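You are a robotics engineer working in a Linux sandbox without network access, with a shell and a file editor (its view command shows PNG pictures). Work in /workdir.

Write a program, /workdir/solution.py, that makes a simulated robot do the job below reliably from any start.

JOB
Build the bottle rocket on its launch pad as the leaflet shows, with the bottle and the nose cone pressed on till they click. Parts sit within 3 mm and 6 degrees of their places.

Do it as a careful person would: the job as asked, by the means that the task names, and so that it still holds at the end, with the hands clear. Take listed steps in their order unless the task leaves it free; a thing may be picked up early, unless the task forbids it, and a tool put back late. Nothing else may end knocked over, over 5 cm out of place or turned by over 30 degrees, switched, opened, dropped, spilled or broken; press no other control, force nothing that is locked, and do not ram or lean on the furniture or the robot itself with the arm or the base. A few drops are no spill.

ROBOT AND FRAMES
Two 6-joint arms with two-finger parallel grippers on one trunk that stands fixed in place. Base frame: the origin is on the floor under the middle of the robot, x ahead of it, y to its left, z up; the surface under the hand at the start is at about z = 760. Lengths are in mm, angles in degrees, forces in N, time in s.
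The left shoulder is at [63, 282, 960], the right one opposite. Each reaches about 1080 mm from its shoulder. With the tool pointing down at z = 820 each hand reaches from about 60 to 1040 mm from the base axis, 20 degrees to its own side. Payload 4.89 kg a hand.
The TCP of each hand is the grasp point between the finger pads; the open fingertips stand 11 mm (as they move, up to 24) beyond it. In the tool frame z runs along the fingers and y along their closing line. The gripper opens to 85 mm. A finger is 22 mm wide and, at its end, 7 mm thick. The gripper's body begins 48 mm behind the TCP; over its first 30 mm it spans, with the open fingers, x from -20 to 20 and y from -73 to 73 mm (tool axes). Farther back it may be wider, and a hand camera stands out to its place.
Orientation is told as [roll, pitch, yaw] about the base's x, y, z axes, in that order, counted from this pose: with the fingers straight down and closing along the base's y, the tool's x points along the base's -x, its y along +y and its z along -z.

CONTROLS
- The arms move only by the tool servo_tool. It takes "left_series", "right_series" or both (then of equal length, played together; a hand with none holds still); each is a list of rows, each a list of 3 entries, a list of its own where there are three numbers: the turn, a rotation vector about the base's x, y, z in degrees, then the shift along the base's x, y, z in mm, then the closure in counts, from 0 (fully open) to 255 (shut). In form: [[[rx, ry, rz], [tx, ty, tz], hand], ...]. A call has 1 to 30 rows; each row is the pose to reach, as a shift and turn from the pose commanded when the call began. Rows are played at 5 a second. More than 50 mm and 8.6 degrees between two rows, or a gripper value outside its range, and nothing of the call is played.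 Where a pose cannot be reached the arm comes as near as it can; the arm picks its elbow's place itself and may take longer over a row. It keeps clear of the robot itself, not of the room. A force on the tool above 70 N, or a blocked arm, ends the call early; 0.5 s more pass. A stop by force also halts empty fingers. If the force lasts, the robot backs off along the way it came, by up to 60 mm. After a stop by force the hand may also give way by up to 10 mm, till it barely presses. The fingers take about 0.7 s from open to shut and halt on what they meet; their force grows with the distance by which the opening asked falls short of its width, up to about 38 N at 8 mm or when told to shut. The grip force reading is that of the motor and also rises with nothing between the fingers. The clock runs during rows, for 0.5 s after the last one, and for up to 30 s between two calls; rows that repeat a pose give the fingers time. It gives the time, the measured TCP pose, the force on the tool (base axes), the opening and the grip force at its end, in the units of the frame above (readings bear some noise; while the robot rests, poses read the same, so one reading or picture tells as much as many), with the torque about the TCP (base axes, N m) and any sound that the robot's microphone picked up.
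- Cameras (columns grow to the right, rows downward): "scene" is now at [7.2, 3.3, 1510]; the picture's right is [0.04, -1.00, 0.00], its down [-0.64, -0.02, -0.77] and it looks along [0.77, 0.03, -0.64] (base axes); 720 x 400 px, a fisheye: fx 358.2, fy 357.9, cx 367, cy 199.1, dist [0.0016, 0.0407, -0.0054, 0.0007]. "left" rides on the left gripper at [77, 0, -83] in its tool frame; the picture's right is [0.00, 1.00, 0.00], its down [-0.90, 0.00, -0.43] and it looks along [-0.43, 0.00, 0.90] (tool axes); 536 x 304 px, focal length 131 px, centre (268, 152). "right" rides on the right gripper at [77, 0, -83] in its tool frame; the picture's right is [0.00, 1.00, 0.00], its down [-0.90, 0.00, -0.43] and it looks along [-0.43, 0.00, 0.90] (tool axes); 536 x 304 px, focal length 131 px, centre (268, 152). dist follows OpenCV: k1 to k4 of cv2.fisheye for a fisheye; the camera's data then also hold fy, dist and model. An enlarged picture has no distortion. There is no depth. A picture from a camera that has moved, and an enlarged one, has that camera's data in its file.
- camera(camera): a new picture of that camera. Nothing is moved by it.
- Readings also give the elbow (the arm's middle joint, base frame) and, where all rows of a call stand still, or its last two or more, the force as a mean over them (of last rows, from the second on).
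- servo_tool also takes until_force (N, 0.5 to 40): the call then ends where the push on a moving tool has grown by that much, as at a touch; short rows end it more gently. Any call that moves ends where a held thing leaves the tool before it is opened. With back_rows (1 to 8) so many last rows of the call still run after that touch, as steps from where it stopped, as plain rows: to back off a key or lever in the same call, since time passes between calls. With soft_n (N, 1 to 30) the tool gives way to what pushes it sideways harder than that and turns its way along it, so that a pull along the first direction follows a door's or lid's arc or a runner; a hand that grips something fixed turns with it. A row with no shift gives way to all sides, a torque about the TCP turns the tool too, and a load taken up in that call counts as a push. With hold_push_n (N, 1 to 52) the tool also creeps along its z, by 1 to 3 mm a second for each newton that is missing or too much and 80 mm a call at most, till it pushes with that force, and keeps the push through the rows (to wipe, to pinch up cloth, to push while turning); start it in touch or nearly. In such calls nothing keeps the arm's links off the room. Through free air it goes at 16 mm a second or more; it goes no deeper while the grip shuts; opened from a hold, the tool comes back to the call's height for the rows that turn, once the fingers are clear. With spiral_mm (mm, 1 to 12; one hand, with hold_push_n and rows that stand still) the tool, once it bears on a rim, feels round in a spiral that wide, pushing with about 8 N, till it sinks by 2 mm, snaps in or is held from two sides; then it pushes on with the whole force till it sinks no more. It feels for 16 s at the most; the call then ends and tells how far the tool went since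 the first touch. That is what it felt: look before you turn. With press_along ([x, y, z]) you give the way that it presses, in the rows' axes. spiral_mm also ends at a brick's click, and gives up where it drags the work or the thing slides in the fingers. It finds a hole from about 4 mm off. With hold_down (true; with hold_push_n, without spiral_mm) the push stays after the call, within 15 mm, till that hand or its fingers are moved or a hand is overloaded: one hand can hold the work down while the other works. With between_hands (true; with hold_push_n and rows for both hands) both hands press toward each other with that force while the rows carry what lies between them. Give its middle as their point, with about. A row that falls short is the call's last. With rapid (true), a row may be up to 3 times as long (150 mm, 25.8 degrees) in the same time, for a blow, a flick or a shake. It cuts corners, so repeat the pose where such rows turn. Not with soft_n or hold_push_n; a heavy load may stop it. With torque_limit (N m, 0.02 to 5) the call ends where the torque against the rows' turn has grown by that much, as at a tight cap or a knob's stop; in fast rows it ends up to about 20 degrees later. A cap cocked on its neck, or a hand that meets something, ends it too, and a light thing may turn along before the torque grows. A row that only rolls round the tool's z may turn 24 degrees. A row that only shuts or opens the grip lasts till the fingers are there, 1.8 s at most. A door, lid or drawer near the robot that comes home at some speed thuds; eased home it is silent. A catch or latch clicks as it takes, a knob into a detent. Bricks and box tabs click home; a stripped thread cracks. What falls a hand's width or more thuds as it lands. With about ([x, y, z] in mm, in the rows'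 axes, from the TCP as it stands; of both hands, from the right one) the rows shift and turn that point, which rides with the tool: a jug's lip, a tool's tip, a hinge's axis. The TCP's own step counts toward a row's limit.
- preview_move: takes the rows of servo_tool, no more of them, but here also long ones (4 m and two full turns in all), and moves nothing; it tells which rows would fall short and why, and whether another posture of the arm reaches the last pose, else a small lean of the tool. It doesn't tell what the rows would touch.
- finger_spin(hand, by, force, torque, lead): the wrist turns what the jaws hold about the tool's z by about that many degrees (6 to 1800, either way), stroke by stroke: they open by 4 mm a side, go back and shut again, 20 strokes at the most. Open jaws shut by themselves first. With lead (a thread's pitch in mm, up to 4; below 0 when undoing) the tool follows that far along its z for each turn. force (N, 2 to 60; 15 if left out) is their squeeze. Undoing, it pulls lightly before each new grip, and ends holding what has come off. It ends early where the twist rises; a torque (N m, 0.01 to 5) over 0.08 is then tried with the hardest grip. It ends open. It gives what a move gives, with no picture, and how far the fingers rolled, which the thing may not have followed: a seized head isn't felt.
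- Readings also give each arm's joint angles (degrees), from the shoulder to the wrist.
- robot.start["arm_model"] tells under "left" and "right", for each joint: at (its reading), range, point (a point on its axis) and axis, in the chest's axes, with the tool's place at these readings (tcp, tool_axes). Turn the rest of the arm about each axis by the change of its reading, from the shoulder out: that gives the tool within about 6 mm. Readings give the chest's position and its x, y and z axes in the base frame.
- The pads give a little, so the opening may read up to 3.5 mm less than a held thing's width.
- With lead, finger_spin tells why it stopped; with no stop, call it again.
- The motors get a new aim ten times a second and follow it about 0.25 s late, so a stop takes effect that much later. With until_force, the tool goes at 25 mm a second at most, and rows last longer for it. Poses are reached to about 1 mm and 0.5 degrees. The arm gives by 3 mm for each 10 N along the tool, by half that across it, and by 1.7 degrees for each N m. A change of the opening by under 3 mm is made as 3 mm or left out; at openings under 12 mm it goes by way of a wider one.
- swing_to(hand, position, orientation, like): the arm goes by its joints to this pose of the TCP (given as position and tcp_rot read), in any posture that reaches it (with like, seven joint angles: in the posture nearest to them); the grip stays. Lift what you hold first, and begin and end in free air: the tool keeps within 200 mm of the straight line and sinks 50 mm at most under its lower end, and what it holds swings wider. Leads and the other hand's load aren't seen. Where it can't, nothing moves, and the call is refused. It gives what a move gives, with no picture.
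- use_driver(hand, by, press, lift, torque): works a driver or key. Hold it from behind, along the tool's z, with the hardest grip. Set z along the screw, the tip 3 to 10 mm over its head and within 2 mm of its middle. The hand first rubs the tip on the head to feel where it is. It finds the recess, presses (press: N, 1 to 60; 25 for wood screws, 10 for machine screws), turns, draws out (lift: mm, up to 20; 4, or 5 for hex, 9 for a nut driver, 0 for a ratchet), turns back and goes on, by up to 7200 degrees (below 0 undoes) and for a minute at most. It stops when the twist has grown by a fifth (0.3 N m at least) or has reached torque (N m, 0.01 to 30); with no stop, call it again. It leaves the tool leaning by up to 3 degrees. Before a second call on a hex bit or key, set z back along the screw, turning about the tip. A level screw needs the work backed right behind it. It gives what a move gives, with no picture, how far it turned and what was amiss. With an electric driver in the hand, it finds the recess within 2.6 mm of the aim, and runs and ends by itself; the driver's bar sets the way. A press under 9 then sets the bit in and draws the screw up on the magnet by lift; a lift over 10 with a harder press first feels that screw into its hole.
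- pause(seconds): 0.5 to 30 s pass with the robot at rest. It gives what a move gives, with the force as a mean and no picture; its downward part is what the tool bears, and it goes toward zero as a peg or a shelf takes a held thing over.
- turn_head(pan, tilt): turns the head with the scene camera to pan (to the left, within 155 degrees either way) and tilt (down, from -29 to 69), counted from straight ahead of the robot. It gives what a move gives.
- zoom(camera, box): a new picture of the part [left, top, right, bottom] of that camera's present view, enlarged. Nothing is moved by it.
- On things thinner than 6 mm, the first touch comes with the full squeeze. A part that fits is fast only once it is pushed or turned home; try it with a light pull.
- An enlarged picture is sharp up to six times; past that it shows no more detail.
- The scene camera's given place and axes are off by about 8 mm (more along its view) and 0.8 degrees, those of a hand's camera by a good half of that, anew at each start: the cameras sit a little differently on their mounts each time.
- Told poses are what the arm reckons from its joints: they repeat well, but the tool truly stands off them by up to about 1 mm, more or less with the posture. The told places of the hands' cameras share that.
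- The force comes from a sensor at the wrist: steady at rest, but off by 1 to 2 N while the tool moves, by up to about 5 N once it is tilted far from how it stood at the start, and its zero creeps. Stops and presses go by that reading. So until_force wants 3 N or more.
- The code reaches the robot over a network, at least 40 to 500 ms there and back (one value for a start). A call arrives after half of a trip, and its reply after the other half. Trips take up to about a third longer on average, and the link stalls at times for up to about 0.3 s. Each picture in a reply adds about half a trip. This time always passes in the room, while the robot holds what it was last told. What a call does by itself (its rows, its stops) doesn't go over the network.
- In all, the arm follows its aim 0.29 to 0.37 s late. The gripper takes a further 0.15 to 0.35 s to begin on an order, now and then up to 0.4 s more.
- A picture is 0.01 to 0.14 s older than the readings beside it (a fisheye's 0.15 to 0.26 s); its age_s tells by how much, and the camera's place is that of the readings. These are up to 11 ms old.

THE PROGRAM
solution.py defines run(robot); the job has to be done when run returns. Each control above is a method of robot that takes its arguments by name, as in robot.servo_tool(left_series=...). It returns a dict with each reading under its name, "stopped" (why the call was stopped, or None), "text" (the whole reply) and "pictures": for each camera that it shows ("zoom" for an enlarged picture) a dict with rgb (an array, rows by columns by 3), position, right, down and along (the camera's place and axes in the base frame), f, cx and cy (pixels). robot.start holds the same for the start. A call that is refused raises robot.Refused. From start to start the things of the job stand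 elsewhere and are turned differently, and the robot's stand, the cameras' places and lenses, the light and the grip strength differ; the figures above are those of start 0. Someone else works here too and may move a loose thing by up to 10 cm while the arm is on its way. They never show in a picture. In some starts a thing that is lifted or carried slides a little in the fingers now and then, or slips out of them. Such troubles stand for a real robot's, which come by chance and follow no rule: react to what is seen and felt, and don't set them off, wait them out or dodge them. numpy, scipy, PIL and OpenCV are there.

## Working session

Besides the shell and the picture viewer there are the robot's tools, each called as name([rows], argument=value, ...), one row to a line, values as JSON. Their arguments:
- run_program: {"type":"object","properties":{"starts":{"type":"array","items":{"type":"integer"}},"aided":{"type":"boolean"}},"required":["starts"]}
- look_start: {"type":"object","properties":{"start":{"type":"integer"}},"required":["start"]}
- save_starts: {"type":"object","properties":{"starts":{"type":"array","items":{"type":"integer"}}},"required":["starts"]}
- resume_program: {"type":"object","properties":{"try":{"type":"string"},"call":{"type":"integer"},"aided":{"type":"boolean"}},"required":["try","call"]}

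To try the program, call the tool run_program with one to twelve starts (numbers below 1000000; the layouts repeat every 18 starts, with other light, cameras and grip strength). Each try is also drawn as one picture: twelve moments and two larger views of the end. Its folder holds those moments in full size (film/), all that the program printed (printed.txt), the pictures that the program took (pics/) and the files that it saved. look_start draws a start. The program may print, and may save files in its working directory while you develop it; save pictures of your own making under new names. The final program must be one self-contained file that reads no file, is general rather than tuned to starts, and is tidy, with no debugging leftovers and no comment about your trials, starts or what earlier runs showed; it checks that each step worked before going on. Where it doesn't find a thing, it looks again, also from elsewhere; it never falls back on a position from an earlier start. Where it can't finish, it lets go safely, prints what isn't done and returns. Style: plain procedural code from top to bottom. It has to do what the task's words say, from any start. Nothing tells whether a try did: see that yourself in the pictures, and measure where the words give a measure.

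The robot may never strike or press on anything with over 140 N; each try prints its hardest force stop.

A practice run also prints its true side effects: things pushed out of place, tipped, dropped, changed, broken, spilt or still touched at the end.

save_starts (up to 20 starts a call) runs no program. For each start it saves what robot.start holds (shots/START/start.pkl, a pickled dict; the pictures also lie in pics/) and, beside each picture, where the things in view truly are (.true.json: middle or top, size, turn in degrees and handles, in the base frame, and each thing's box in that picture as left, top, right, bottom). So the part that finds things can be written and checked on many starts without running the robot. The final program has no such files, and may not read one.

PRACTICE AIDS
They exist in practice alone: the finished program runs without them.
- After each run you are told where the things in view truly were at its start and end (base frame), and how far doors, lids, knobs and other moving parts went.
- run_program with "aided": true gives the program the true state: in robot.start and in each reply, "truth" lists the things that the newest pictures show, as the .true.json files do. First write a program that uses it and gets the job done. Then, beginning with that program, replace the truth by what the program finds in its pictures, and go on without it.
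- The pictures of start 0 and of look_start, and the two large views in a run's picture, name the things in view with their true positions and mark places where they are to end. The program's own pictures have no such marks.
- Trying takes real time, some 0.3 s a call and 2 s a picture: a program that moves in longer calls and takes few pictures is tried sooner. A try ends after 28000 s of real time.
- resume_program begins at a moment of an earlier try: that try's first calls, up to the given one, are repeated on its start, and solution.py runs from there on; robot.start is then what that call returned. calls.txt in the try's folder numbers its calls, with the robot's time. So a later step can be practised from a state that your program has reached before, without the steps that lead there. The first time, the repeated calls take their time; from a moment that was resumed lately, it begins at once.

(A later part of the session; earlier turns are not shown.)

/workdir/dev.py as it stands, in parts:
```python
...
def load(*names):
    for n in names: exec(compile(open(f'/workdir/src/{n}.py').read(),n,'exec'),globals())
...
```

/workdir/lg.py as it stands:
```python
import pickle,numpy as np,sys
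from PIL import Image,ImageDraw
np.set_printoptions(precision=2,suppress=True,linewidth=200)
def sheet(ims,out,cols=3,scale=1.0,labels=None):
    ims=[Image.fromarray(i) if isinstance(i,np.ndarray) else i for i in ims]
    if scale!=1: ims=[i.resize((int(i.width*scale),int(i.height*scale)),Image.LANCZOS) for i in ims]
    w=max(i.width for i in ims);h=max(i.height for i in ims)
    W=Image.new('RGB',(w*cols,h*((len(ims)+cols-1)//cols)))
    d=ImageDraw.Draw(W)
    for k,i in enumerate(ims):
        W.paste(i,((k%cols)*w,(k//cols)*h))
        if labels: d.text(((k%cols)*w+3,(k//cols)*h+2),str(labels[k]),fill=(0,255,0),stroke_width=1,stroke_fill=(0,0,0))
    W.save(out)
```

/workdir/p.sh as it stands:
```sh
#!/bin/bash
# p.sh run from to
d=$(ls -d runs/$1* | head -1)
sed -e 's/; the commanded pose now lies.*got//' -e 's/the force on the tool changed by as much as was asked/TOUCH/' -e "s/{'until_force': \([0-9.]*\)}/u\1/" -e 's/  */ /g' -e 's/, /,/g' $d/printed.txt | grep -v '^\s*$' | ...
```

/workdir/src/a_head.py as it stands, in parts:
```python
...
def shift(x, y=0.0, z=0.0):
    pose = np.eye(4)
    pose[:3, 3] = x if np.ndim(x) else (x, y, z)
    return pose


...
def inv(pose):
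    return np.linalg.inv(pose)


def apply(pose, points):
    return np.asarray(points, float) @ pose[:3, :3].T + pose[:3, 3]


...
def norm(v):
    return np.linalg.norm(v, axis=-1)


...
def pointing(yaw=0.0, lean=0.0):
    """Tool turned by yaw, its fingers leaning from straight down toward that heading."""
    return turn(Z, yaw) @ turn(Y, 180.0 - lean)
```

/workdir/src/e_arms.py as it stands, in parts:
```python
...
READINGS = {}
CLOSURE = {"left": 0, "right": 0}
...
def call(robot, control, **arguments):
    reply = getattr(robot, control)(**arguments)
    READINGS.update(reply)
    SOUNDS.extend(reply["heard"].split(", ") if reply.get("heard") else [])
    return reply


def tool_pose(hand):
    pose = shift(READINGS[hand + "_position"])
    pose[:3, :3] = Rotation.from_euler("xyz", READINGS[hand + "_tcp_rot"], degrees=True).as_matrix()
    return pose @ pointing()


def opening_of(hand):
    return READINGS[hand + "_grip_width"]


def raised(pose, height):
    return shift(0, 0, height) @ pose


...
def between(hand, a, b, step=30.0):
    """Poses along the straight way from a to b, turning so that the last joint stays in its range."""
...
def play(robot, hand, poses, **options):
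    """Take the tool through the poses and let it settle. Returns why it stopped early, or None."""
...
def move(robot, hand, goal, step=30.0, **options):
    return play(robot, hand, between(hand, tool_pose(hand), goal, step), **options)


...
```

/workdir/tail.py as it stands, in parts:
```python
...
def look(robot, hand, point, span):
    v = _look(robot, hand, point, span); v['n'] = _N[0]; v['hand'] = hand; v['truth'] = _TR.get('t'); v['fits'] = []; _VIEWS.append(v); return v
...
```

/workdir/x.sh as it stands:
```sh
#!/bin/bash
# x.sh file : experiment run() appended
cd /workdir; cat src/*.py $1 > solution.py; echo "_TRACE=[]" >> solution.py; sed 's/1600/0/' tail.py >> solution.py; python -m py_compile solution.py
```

View /workdir/o1.png

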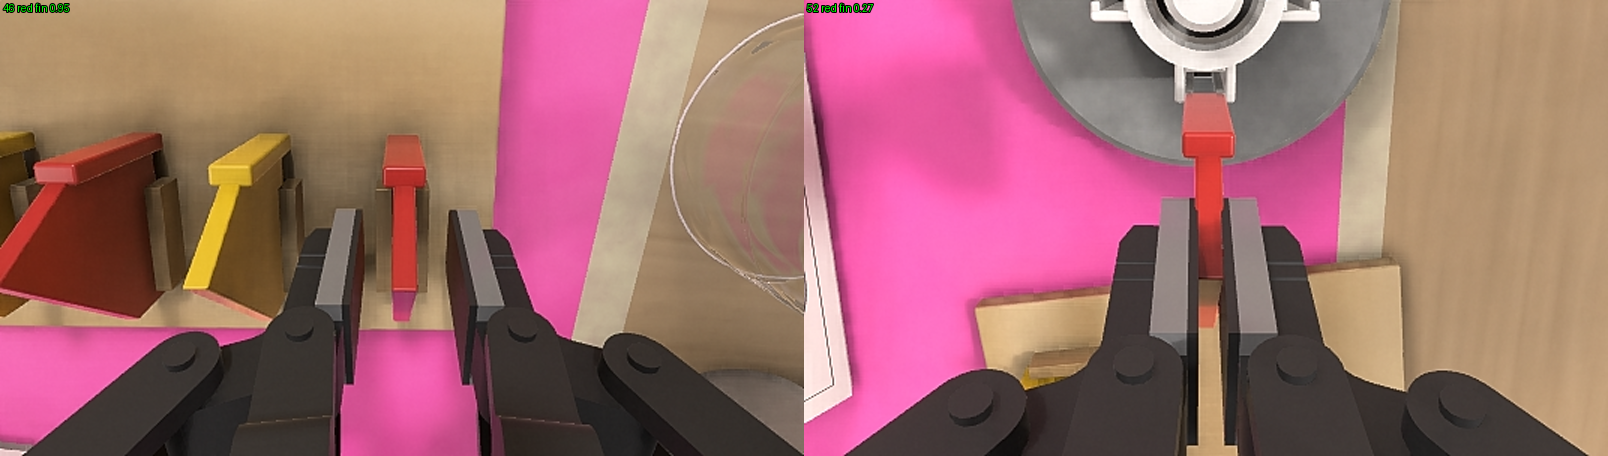

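View /workdir/runs/015_start1/film.png

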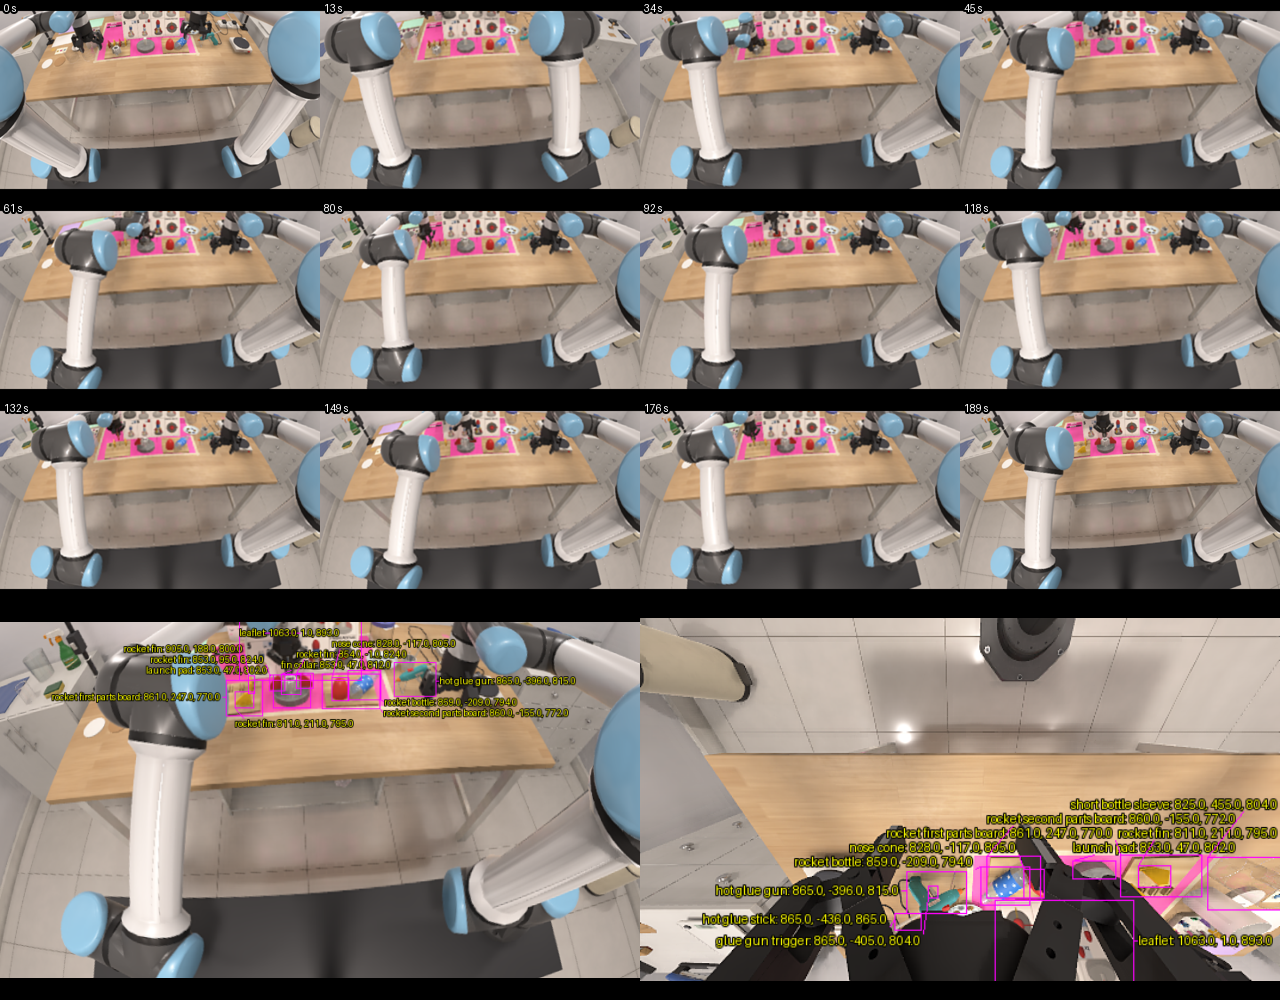

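```bash
cd /workdir && cat > x1.py <<'E'
def run(robot):
    READINGS.update(robot.start); h='left'; CLOSURE[h]=255
    def note(tag):
        v=look(robot,h,tool_pose(h)[:3,3],90)
        T=[t for t in _TR['t'] if t['name']=='rocket fin']; t=min(T,key=lambda t:norm(tool_pose(h)[:3,3]-t['centre']))
        print('NOTE',tag,READINGS['time_s'],apply(inv(tool_pose(h)),t['centre']),t['tilt'],opening_of(h))
    note('start')
    move(robot,h,raised(tool_pose(h),25),5); note('lift')
    move(robot,h,raised(tool_pose(h),35),12); note('lift')
    a=tool_pose(h); b=shift(673.4,24.6,910)@pointing(-90,-12)
    W=between(h,raised(a,33),b,15)
    move(robot,h,raised(a,33)); note('up')
    for k in range(0,len(W),3):
        play(robot,h,W[k:k+3]); note('way')
    for k in range(3):
        call(robot,'pause',seconds=3); note('rest')
E
./x.sh x1.py
```

```text
(no output)
```

resume_program(try="015_start2", call=70, aided=true)

```text
start 2: the program ran to its end; ended at 165 s after 27 calls; force stops 0; side effects: rocket fin2 is still touched; picture: runs/016_start2/film.png
truly, at the start (base frame, mm): launch pad middle [674.0, 75.0, 802.0], turned -98.0 degrees; fin collar middle [662.0, 257.0, 791.0], turned -87.0 degrees; rocket fin middle [744.0, 320.0, 800.0], turned 3.0 degrees; rocket fin middle [746.0, 280.0, 800.0], turned 3.0 degrees; rocket fin middle [748.0, 241.0, 800.0], turned 3.0 degrees; rocket fin middle [749.0, 201.0, 800.0], turned 3.0 degrees; rocket bottle middle [746.0, -86.0, 795.0], turned 152.0 degrees; nose cone middle [680.0, -148.0, 805.0], turned -85.0 degrees; short bottle sleeve middle [675.0, 455.0, 804.0], turned -90.0 degrees; rocket first parts board middle [705.0, 259.0, 770.0], turned -87.0 degrees; tall bottle sleeve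 middle [675.0, 585.0, 817.0], turned -90.0 degrees; rocket second parts board middle [715.0, -183.0, 772.0], turned -85.0 degrees; plain bank tube middle [805.0, 460.0, 810.0], turned -90.0 degrees; glue gun switch middle [715.0, -366.0, 846.0], turned to -12.0 degrees (shut -12.0, open 12.0)
truly, at the end (base frame, mm): launch pad middle [660.0, 47.0, 802.0], turned -99.0 degrees; fin collar middle [660.0, 47.0, 812.0], turned -88.0 degrees; rocket fin middle [658.0, 95.0, 824.0], turned 92.0 degrees; rocket fin middle [746.0, 280.0, 800.0], turned 2.0 degrees; rocket fin middle [674.0, 24.0, 871.0], turned -90.0 degrees; rocket fin middle [749.0, 200.0, 800.0], turned 2.0 degrees; rocket bottle middle [746.0, -86.0, 795.0], turned 152.0 degrees; nose cone middle [680.0, -148.0, 805.0], turned -85.0 degrees; leaflet middle [920.0, 10.0, 893.0], turned -90.0 degrees; glue gun switch middle [715.0, -366.0, 846.0], turned to -12.0 degrees (shut -12.0, open 12.0); rocket second parts board middle [715.0, -183.0, 772.0], turned -85.0 degrees; hot glue stick middle [715.0, -436.0, 865.0], turned 0.0 degrees; rocket first parts board middle [705.0, 258.0, 770.0], turned -88.0 degrees; hot glue gun middle [715.0, -396.0, 815.0], turned 90.0 degrees; glue gun trigger middle [715.0, -405.0, 804.0], slid to -0.0 (shut 0.0, open 10.0); hot glue stick middle [827.0, -395.0, 813.0], turned 61.0 degrees
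truly, parts that move: glue gun switch turns from -12 (shut) to 12 (open) degrees: -12 at the start, -12 to -12 on the way, -12 at the end; glue gun trigger slides from 0 (shut) to 10 (open) mm: -0 at the start, -0 to -0 on the way, -0 at the end
NOTE start 135.2 [-2.1  0.4 16.9] 0 4.8
  #2 t138.0 l n6  p[749.7, 239.8, 841.9] r[0.0, 12.0, 2.0] F[0.0, 0.3, -0.3] w4.8/41  
NOTE lift 138.0 [-6.6  0.3 39.4] 1 4.8
  #4 t140.0 l n4  p[749.2, 239.9, 876.7] r[0.0, 12.0, 2.0] F[-0.7, 0.6, -0.5] w4.8/40  
NOTE lift 140.0 [-7.1  0.1 39.1] 0 4.8
  #6 t141.7 l n3  p[749.4, 239.8, 910.1] r[0.0, 12.0, 2.0] F[-0.2, 1.0, -0.1] w4.8/41  
NOTE up 141.7 [-7.   0.2 39.5] 0 4.8
  #8 t143.6 l n4  p[735.2, 199.0, 909.5] r[-0.5, 9.8, -15.3] F[-0.4, 0.6, 0.5] w4.8/41  
NOTE way 143.6 [-6.5  0.3 39. ] 2 4.8
  #10 t145.5 l n4  p[720.7, 159.6, 910.3] r[-0.7, 8.7, -32.5] F[-0.5, 1.1, 0.0] w4.8/41  
NOTE way 145.5 [-6.5  0.1 38.8] 3 4.8
  #12 t147.4 l n4  p[706.8, 118.7, 909.3] r[0.2, 8.5, -49.9] F[0.1, 0.6, 0.7] w4.8/41  
NOTE way 147.4 [-7.1  0.3 38.7] 3 4.8
  #14 t149.3 l n4  p[692.0, 78.3, 910.3] r[1.0, 9.2, -66.9] F[-0.1, 0.3, 0.0] w4.8/41  
NOTE way 149.3 [-6.9  0.1 38.7] 3 4.8
  #16 t151.2 l n4  p[679.1, 39.5, 909.7] r[0.6, 11.7, -84.3] F[1.6, 3.9, 0.7] w4.8/41  
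NOTE way 151.2 [-6.7  0.6 39.2] 1 4.8
  #18 t152.7 l n2  p[673.2, 23.5, 910.1] r[0.0, 11.9, -89.8] F[3.1, 1.3, -0.5] w5.2/41  
NOTE way 152.7 [-6.6  0.8 38.6] 1 5.2
  #20 t156.7 l n0 {'seconds': 3} p[673.1, 23.2, 910.1] r[-0.1, 11.8, -89.8] F[2.8, 0.4, -0.3] w5.2/42  
NOTE rest 156.7 [-7.2  1.  38.4] 1 5.2
  #22 t160.6 l n0 {'seconds': 3} p[673.0, 23.1, 910.1] r[-0.1, 11.7, -89.7] F[2.5, 0.3, -0.4] w5.2/42  
NOTE rest 160.6 [-7.1  1.1 38.5] 1 5.2
  #24 t164.5 l n0 {'seconds': 3} p[673.0, 23.2, 910.1] r[-0.1, 11.7, -89.7] F[2.6, -0.3, -0.3] w5.2/41  
NOTE rest 164.5 [-7.2  1.1 38.4] 1 5.2
END [] 25
```

```bash
cd /workdir && grep NOTE runs/016_start2/printed.txt
```

```text
NOTE start 135.2 [-2.1  0.4 16.9] 0 4.8
NOTE lift 138.0 [-6.6  0.3 39.4] 1 4.8
NOTE lift 140.0 [-7.1  0.1 39.1] 0 4.8
NOTE up 141.7 [-7.   0.2 39.5] 0 4.8
NOTE way 143.6 [-6.5  0.3 39. ] 2 4.8
NOTE way 145.5 [-6.5  0.1 38.8] 3 4.8
NOTE way 147.4 [-7.1  0.3 38.7] 3 4.8
NOTE way 149.3 [-6.9  0.1 38.7] 3 4.8
NOTE way 151.2 [-6.7  0.6 39.2] 1 4.8
NOTE way 152.7 [-6.6  0.8 38.6] 1 5.2
NOTE rest 156.7 [-7.2  1.  38.4] 1 5.2
NOTE rest 160.6 [-7.1  1.1 38.5] 1 5.2
NOTE rest 164.5 [-7.2  1.1 38.4] 1 5.2
```

```bash
cd /workdir && cat > x1.py <<'E'
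def run(robot):
    READINGS.update(robot.start); h='left'; CLOSURE[h]=255
    def note(tag):
        v=look(robot,h,tool_pose(h)[:3,3],90)
        T=[t for t in _TR['t'] if t['name']=='rocket fin']; t=min(T,key=lambda t:norm(tool_pose(h)[:3,3]-t['centre']))
        print('NOTE',tag,READINGS['time_s'],apply(inv(tool_pose(h)),t['centre']),t['centre'],t['tilt'],opening_of(h),READINGS['left_force'],[(t['centre'],t['tilt']) for t in _TR['t'] if 'board' in t['name']])
    note('start')
    for k in range(9):
        move(robot,h,raised(tool_pose(h),4),4); note('lift')
    print(' '*1600)
E
./x.sh x1.py
```

```text
(no output)
```

resume_program(try="015_start2", call=70, aided=true)

```text
start 2: the program ran to its end; ended at 150 s after 21 calls; force stops 0; side effects: rocket fin2 is still touched; picture: runs/017_start2/film.png
truly, at the start (base frame, mm): launch pad middle [674.0, 75.0, 802.0], turned -98.0 degrees; fin collar middle [662.0, 257.0, 791.0], turned -87.0 degrees; rocket fin middle [744.0, 320.0, 800.0], turned 3.0 degrees; rocket fin middle [746.0, 280.0, 800.0], turned 3.0 degrees; rocket fin middle [748.0, 241.0, 800.0], turned 3.0 degrees; rocket fin middle [749.0, 201.0, 800.0], turned 3.0 degrees; rocket bottle middle [746.0, -86.0, 795.0], turned 152.0 degrees; nose cone middle [680.0, -148.0, 805.0], turned -85.0 degrees; short bottle sleeve middle [675.0, 455.0, 804.0], turned -90.0 degrees; rocket first parts board middle [705.0, 259.0, 770.0], turned -87.0 degrees; tall bottle sleeve middle [675.0, 585.0, 817.0], turned -90.0 degrees; rocket second parts board middle [715.0, -183.0, 772.0], turned -85.0 degrees; plain bank tube middle [805.0, 460.0, 810.0], turned -90.0 degrees; glue gun switch middle [715.0, -366.0,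 846.0], turned to -12.0 degrees (shut -12.0, open 12.0)
truly, at the end (base frame, mm): launch pad middle [675.0, 75.0, 802.0], turned -98.0 degrees; fin collar middle [674.0, 76.0, 812.0], turned -86.0 degrees; rocket fin middle [671.0, 123.0, 824.0], turned 94.0 degrees; rocket fin middle [746.0, 280.0, 800.0], turned 2.0 degrees; rocket fin middle [748.0, 240.0, 816.0], turned 2.0 degrees; rocket fin middle [749.0, 200.0, 800.0], turned 2.0 degrees; rocket bottle middle [746.0, -86.0, 795.0], turned 152.0 degrees; nose cone middle [680.0, -148.0, 805.0], turned -85.0 degrees; rocket first parts board middle [705.0, 258.0, 770.0], turned -88.0 degrees; short bottle sleeve middle [675.0, 455.0, 804.0], turned -90.0 degrees; plain bank tube middle [805.0, 460.0, 810.0], turned -90.0 degrees; glue gun switch middle [715.0, -366.0, 846.0], turned to -12.0 degrees (shut -12.0, open 12.0); hot glue stick middle [715.0, -436.0, 865.0], turned 0.0 degrees; hot glue gun middle [715.0, -396.0, 815.0], turned 90.0 degrees; leaflet middle [920.0, 10.0, 893.0], turned -90.0 degrees; glue gun trigger middle [715.0, -405.0, 804.0], slid to -0.0 (shut 0.0, open 10.0)
truly, parts that move: glue gun switch turns from -12 (shut) to 12 (open) degrees: -12 at the start, -12 to -12 on the way, -12 at the end; glue gun trigger slides from 0 (shut) to 10 (open) mm: -0 at the start, -0 to -0 on the way, -0 at the end
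 
NOTE lift 143.2 [-6.2  0.3 36.5] [748.0, 240.0, 800.0] 0 5.2 [-0.1, 0.7, 0.1] [([705.0, 258.0, 770.0], 0)]
  #12 t144.7 l n2  p[749.3, 240.0, 840.9] r[0.0, 12.0, 2.0] F[-0.7, 0.7, 0.2] w4.8/41  
NOTE lift 144.7 [-6.4  0.  36.4] [748.0, 240.0, 804.0] 0 4.8 [-0.7, 0.7, 0.2] [([705.0, 258.0, 770.0], 0)]
  #14 t146.2 l n2  p[749.2, 239.8, 845.1] r[0.0, 12.0, 2.0] F[0.0, 0.1, -0.3] w4.8/41  
NOTE lift 146.2 [-6.5  0.2 36.5] [748.0, 240.0, 808.0] 0 4.8 [0.0, 0.1, -0.3] [([705.0, 258.0, 770.0], 0)]
  #16 t147.7 l n2  p[749.4, 239.9, 848.9] r[0.0, 12.0, 2.0] F[-0.7, 0.5, 0.3] w4.8/41  
NOTE lift 147.7 [-6.3  0.1 36.4] [748.0, 240.0, 812.0] 0 4.8 [-0.7, 0.5, 0.3] [([705.0, 258.0, 770.0], 0)]
  #18 t149.3 l n2  p[749.4, 239.9, 852.9] r[0.0, 12.0, 2.0] F[-0.6, 0.2, 0.5] w4.8/41  
NOTE lift 149.3 [-6.3  0.1 36.4] [748.0, 240.0, 816.0] 0 4.8 [-0.6, 0.2, 0.5] [([705.0, 258.0, 770.0], 0)]
                                                                                                                                                                                                                                                                                                                                                                                                                                                                                                                                                                                                                                                                                                                                                                                                                                                                                                                                                                                                                                                                                                                                                                                                                                                                                                                                                                                                                                                                                                                                                                       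                                                                                         
END [] 19
```

```bash
cd /workdir && grep NOTE runs/017_start2/printed.txt
```

```text
NOTE start 135.2 [-2.1  0.4 16.9] [748.0, 240.0, 800.0] 0 4.8 [-0.5, 1.3, 0.2] [([705.0, 258.0, 770.0], 0)]
NOTE lift 137.2 [-2.2  0.2 16.6] [748.0, 240.0, 804.0] 0 4.8 [0.3, 0.6, -0.3] [([705.0, 258.0, 770.0], 0)]
NOTE lift 138.7 [-2.2  0.  16.7] [748.0, 240.0, 808.0] 0 4.8 [-0.2, 0.5, 0.0] [([705.0, 258.0, 770.0], 0)]
NOTE lift 140.2 [-2.1  0.1 16.7] [748.0, 240.0, 812.0] 0 4.8 [0.1, 0.5, -0.5] [([705.0, 258.0, 770.0], 0)]
NOTE lift 141.8 [-2.2  0.1 16.7] [748.0, 240.0, 816.0] 0 4.8 [-0.3, 1.1, -0.8] [([705.0, 258.0, 770.0], 0)]
NOTE lift 143.2 [-6.2  0.3 36.5] [748.0, 240.0, 800.0] 0 5.2 [-0.1, 0.7, 0.1] [([705.0, 258.0, 770.0], 0)]
NOTE lift 144.7 [-6.4  0.  36.4] [748.0, 240.0, 804.0] 0 4.8 [-0.7, 0.7, 0.2] [([705.0, 258.0, 770.0], 0)]
NOTE lift 146.2 [-6.5  0.2 36.5] [748.0, 240.0, 808.0] 0 4.8 [0.0, 0.1, -0.3] [([705.0, 258.0, 770.0], 0)]
NOTE lift 147.7 [-6.3  0.1 36.4] [748.0, 240.0, 812.0] 0 4.8 [-0.7, 0.5, 0.3] [([705.0, 258.0, 770.0], 0)]
NOTE lift 149.3 [-6.3  0.1 36.4] [748.0, 240.0, 816.0] 0 4.8 [-0.6, 0.2, 0.5] [([705.0, 258.0, 770.0], 0)]
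```

```bash
cd /workdir && for s in 1 2 3 5 6 7 8 12; do echo -n "S$s "; ./p.sh 015_start$s | grep -A3 '^TAKE' | grep 'held#' | grep -v fin | sed -e 's/.*held#[0-9]* //' -e 's/\[[^]]*\] moved/ /' -e 's/err.*tilt/t/' | tr '\n' ';'; echo; done; for s in 1 2 3 5 6 7 8 12; do echo -n "S$s "; ./p.sh 015_start$s | grep -c 'SEARCH\|TAKE.*False'; done; ./p.sh 015_start7 | grep -B12 -A3 'TAKE.*False' | cut -c1-200 | head -40
```

```text
S1 collar  [ 0. 0.1 -0.3] share 0.57 t0;
S2 collar  [ 0.6 0. -0.1] share 0.62 t0;
S3 collar  [ 0.5 -0. -0.4] share 0.57 t0;
S5 collar  [-0.2 0. -0.1] share 0.60 t0;
S6 collar  [0.2 0.1 0.3] share 0.57 t0;bottle  [-0.7 -0.1 0.1] share 0.68 t0;cone  [-0.8 -0.5 -0.4] share 0.81 t0;
S7 collar  [-0.4 0. 0.2] share 0.63 t0;bottle  [-0.4 0.3 0.1] share 0.62 t0;cone  [ 0.3 0.1 -1.1] share 0.74 t1;
S8 collar  [-0.6 -0. 0.2] share 0.61 t0;
S12 collar  [-1.1 -0.1 -0.2] share 0.63 t1;bottle  [-3.6 -0.3 -0.5] share 0.58 t1;cone  [-0.4 0. 0.1] share 0.63 t1;
S1 0
S2 0
S3 0
S5 0
S6 0
S7 0
S8 0
S12 0
```

```bash
cd /workdir && python - <<'E'
import pickle,json,numpy as np,cv2
from lg import sheet
ims=[];labs=[]
for s in (2,8,11,15,16,12):
    st=pickle.load(open(f'shots/{s}/start.pkl','rb')); ims.append(st['pictures']['scene']['rgb'][60:400,90:640]); labs.append(str(s))
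sheet(ims,'o.png',cols=3,labels=labs)
for s in (2,8,12):
    print(pickle.load(open(f'runs/015_start{s}/log.pkl','rb'))['scene'])
names={}
for s in range(18):
  for c in ['scene','left','right']:
    T=json.load(open(f'shots/{s}/pics/000_{c}.true.json'))['things']
    for t in T:
        if 'centre' in t: names.setdefault(t['name'],[]).append(t['centre'])
for n,v in names.items(): print(n,np.min(v,0),np.max(v,0))
E
```

```text
{'mat': (np.float64(632.15417075486), np.float64(-284.39736305918166), np.float64(383.4918416713638)), 'leaflet': (np.float64(827.15417075486), np.float64(-204.39736305918166), np.float64(222.60263694081834))}
{'mat': (np.float64(626.6847110112491), np.float64(-383.8300570841439), np.float64(283.92219205137246)), 'leaflet': (np.float64(821.6847110112491), np.float64(-303.83005708414385), np.float64(120.16994291585615))}
{'mat': (np.float64(779.7779270679209), np.float64(-385.2711524080307), np.float64(284.84183440753486)), 'leaflet': (np.float64(975.7779270679209), np.float64(-305.27115240803073), np.float64(123.72884759196927))}
launch pad [674. -51. 802.] [871. 123. 802.]
fin collar [662. 131. 782.] [828. 368. 791.]
rocket fin [709.  77. 800.] [906. 365. 800.]
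rocket bottle [ 707. -317.  794.] [920. -59. 842.]
nose cone [ 676. -246.  805.] [830. -67. 805.]
short bottle sleeve [675. 355. 804.] [825. 505. 804.]
rocket first parts board [674. 142. 770.] [861. 305. 770.]
tall bottle sleeve [675. 485. 817.] [825. 635. 817.]
plain bank tube [805. 410. 810.] [955. 510. 810.]
glue gun switch [ 715. -466.  846.] [ 865. -316.  846.]
rocket second parts board [ 708. -278.  772.] [ 860. -105.  772.]
hot glue stick [ 715. -536.  813.] [ 995. -386.  865.]
hot glue gun [ 715. -496.  815.] [ 865. -346.  815.]
glue gun trigger [ 765. -505.  804.] [ 865. -355.  804.]
coin [ 858. -395.  765.] [ 958. -395.  765.]
slotted card lid [805. 540. 767.] [805. 540. 767.]
card ear [928. 490. 783.] [928. 490. 783.]
```

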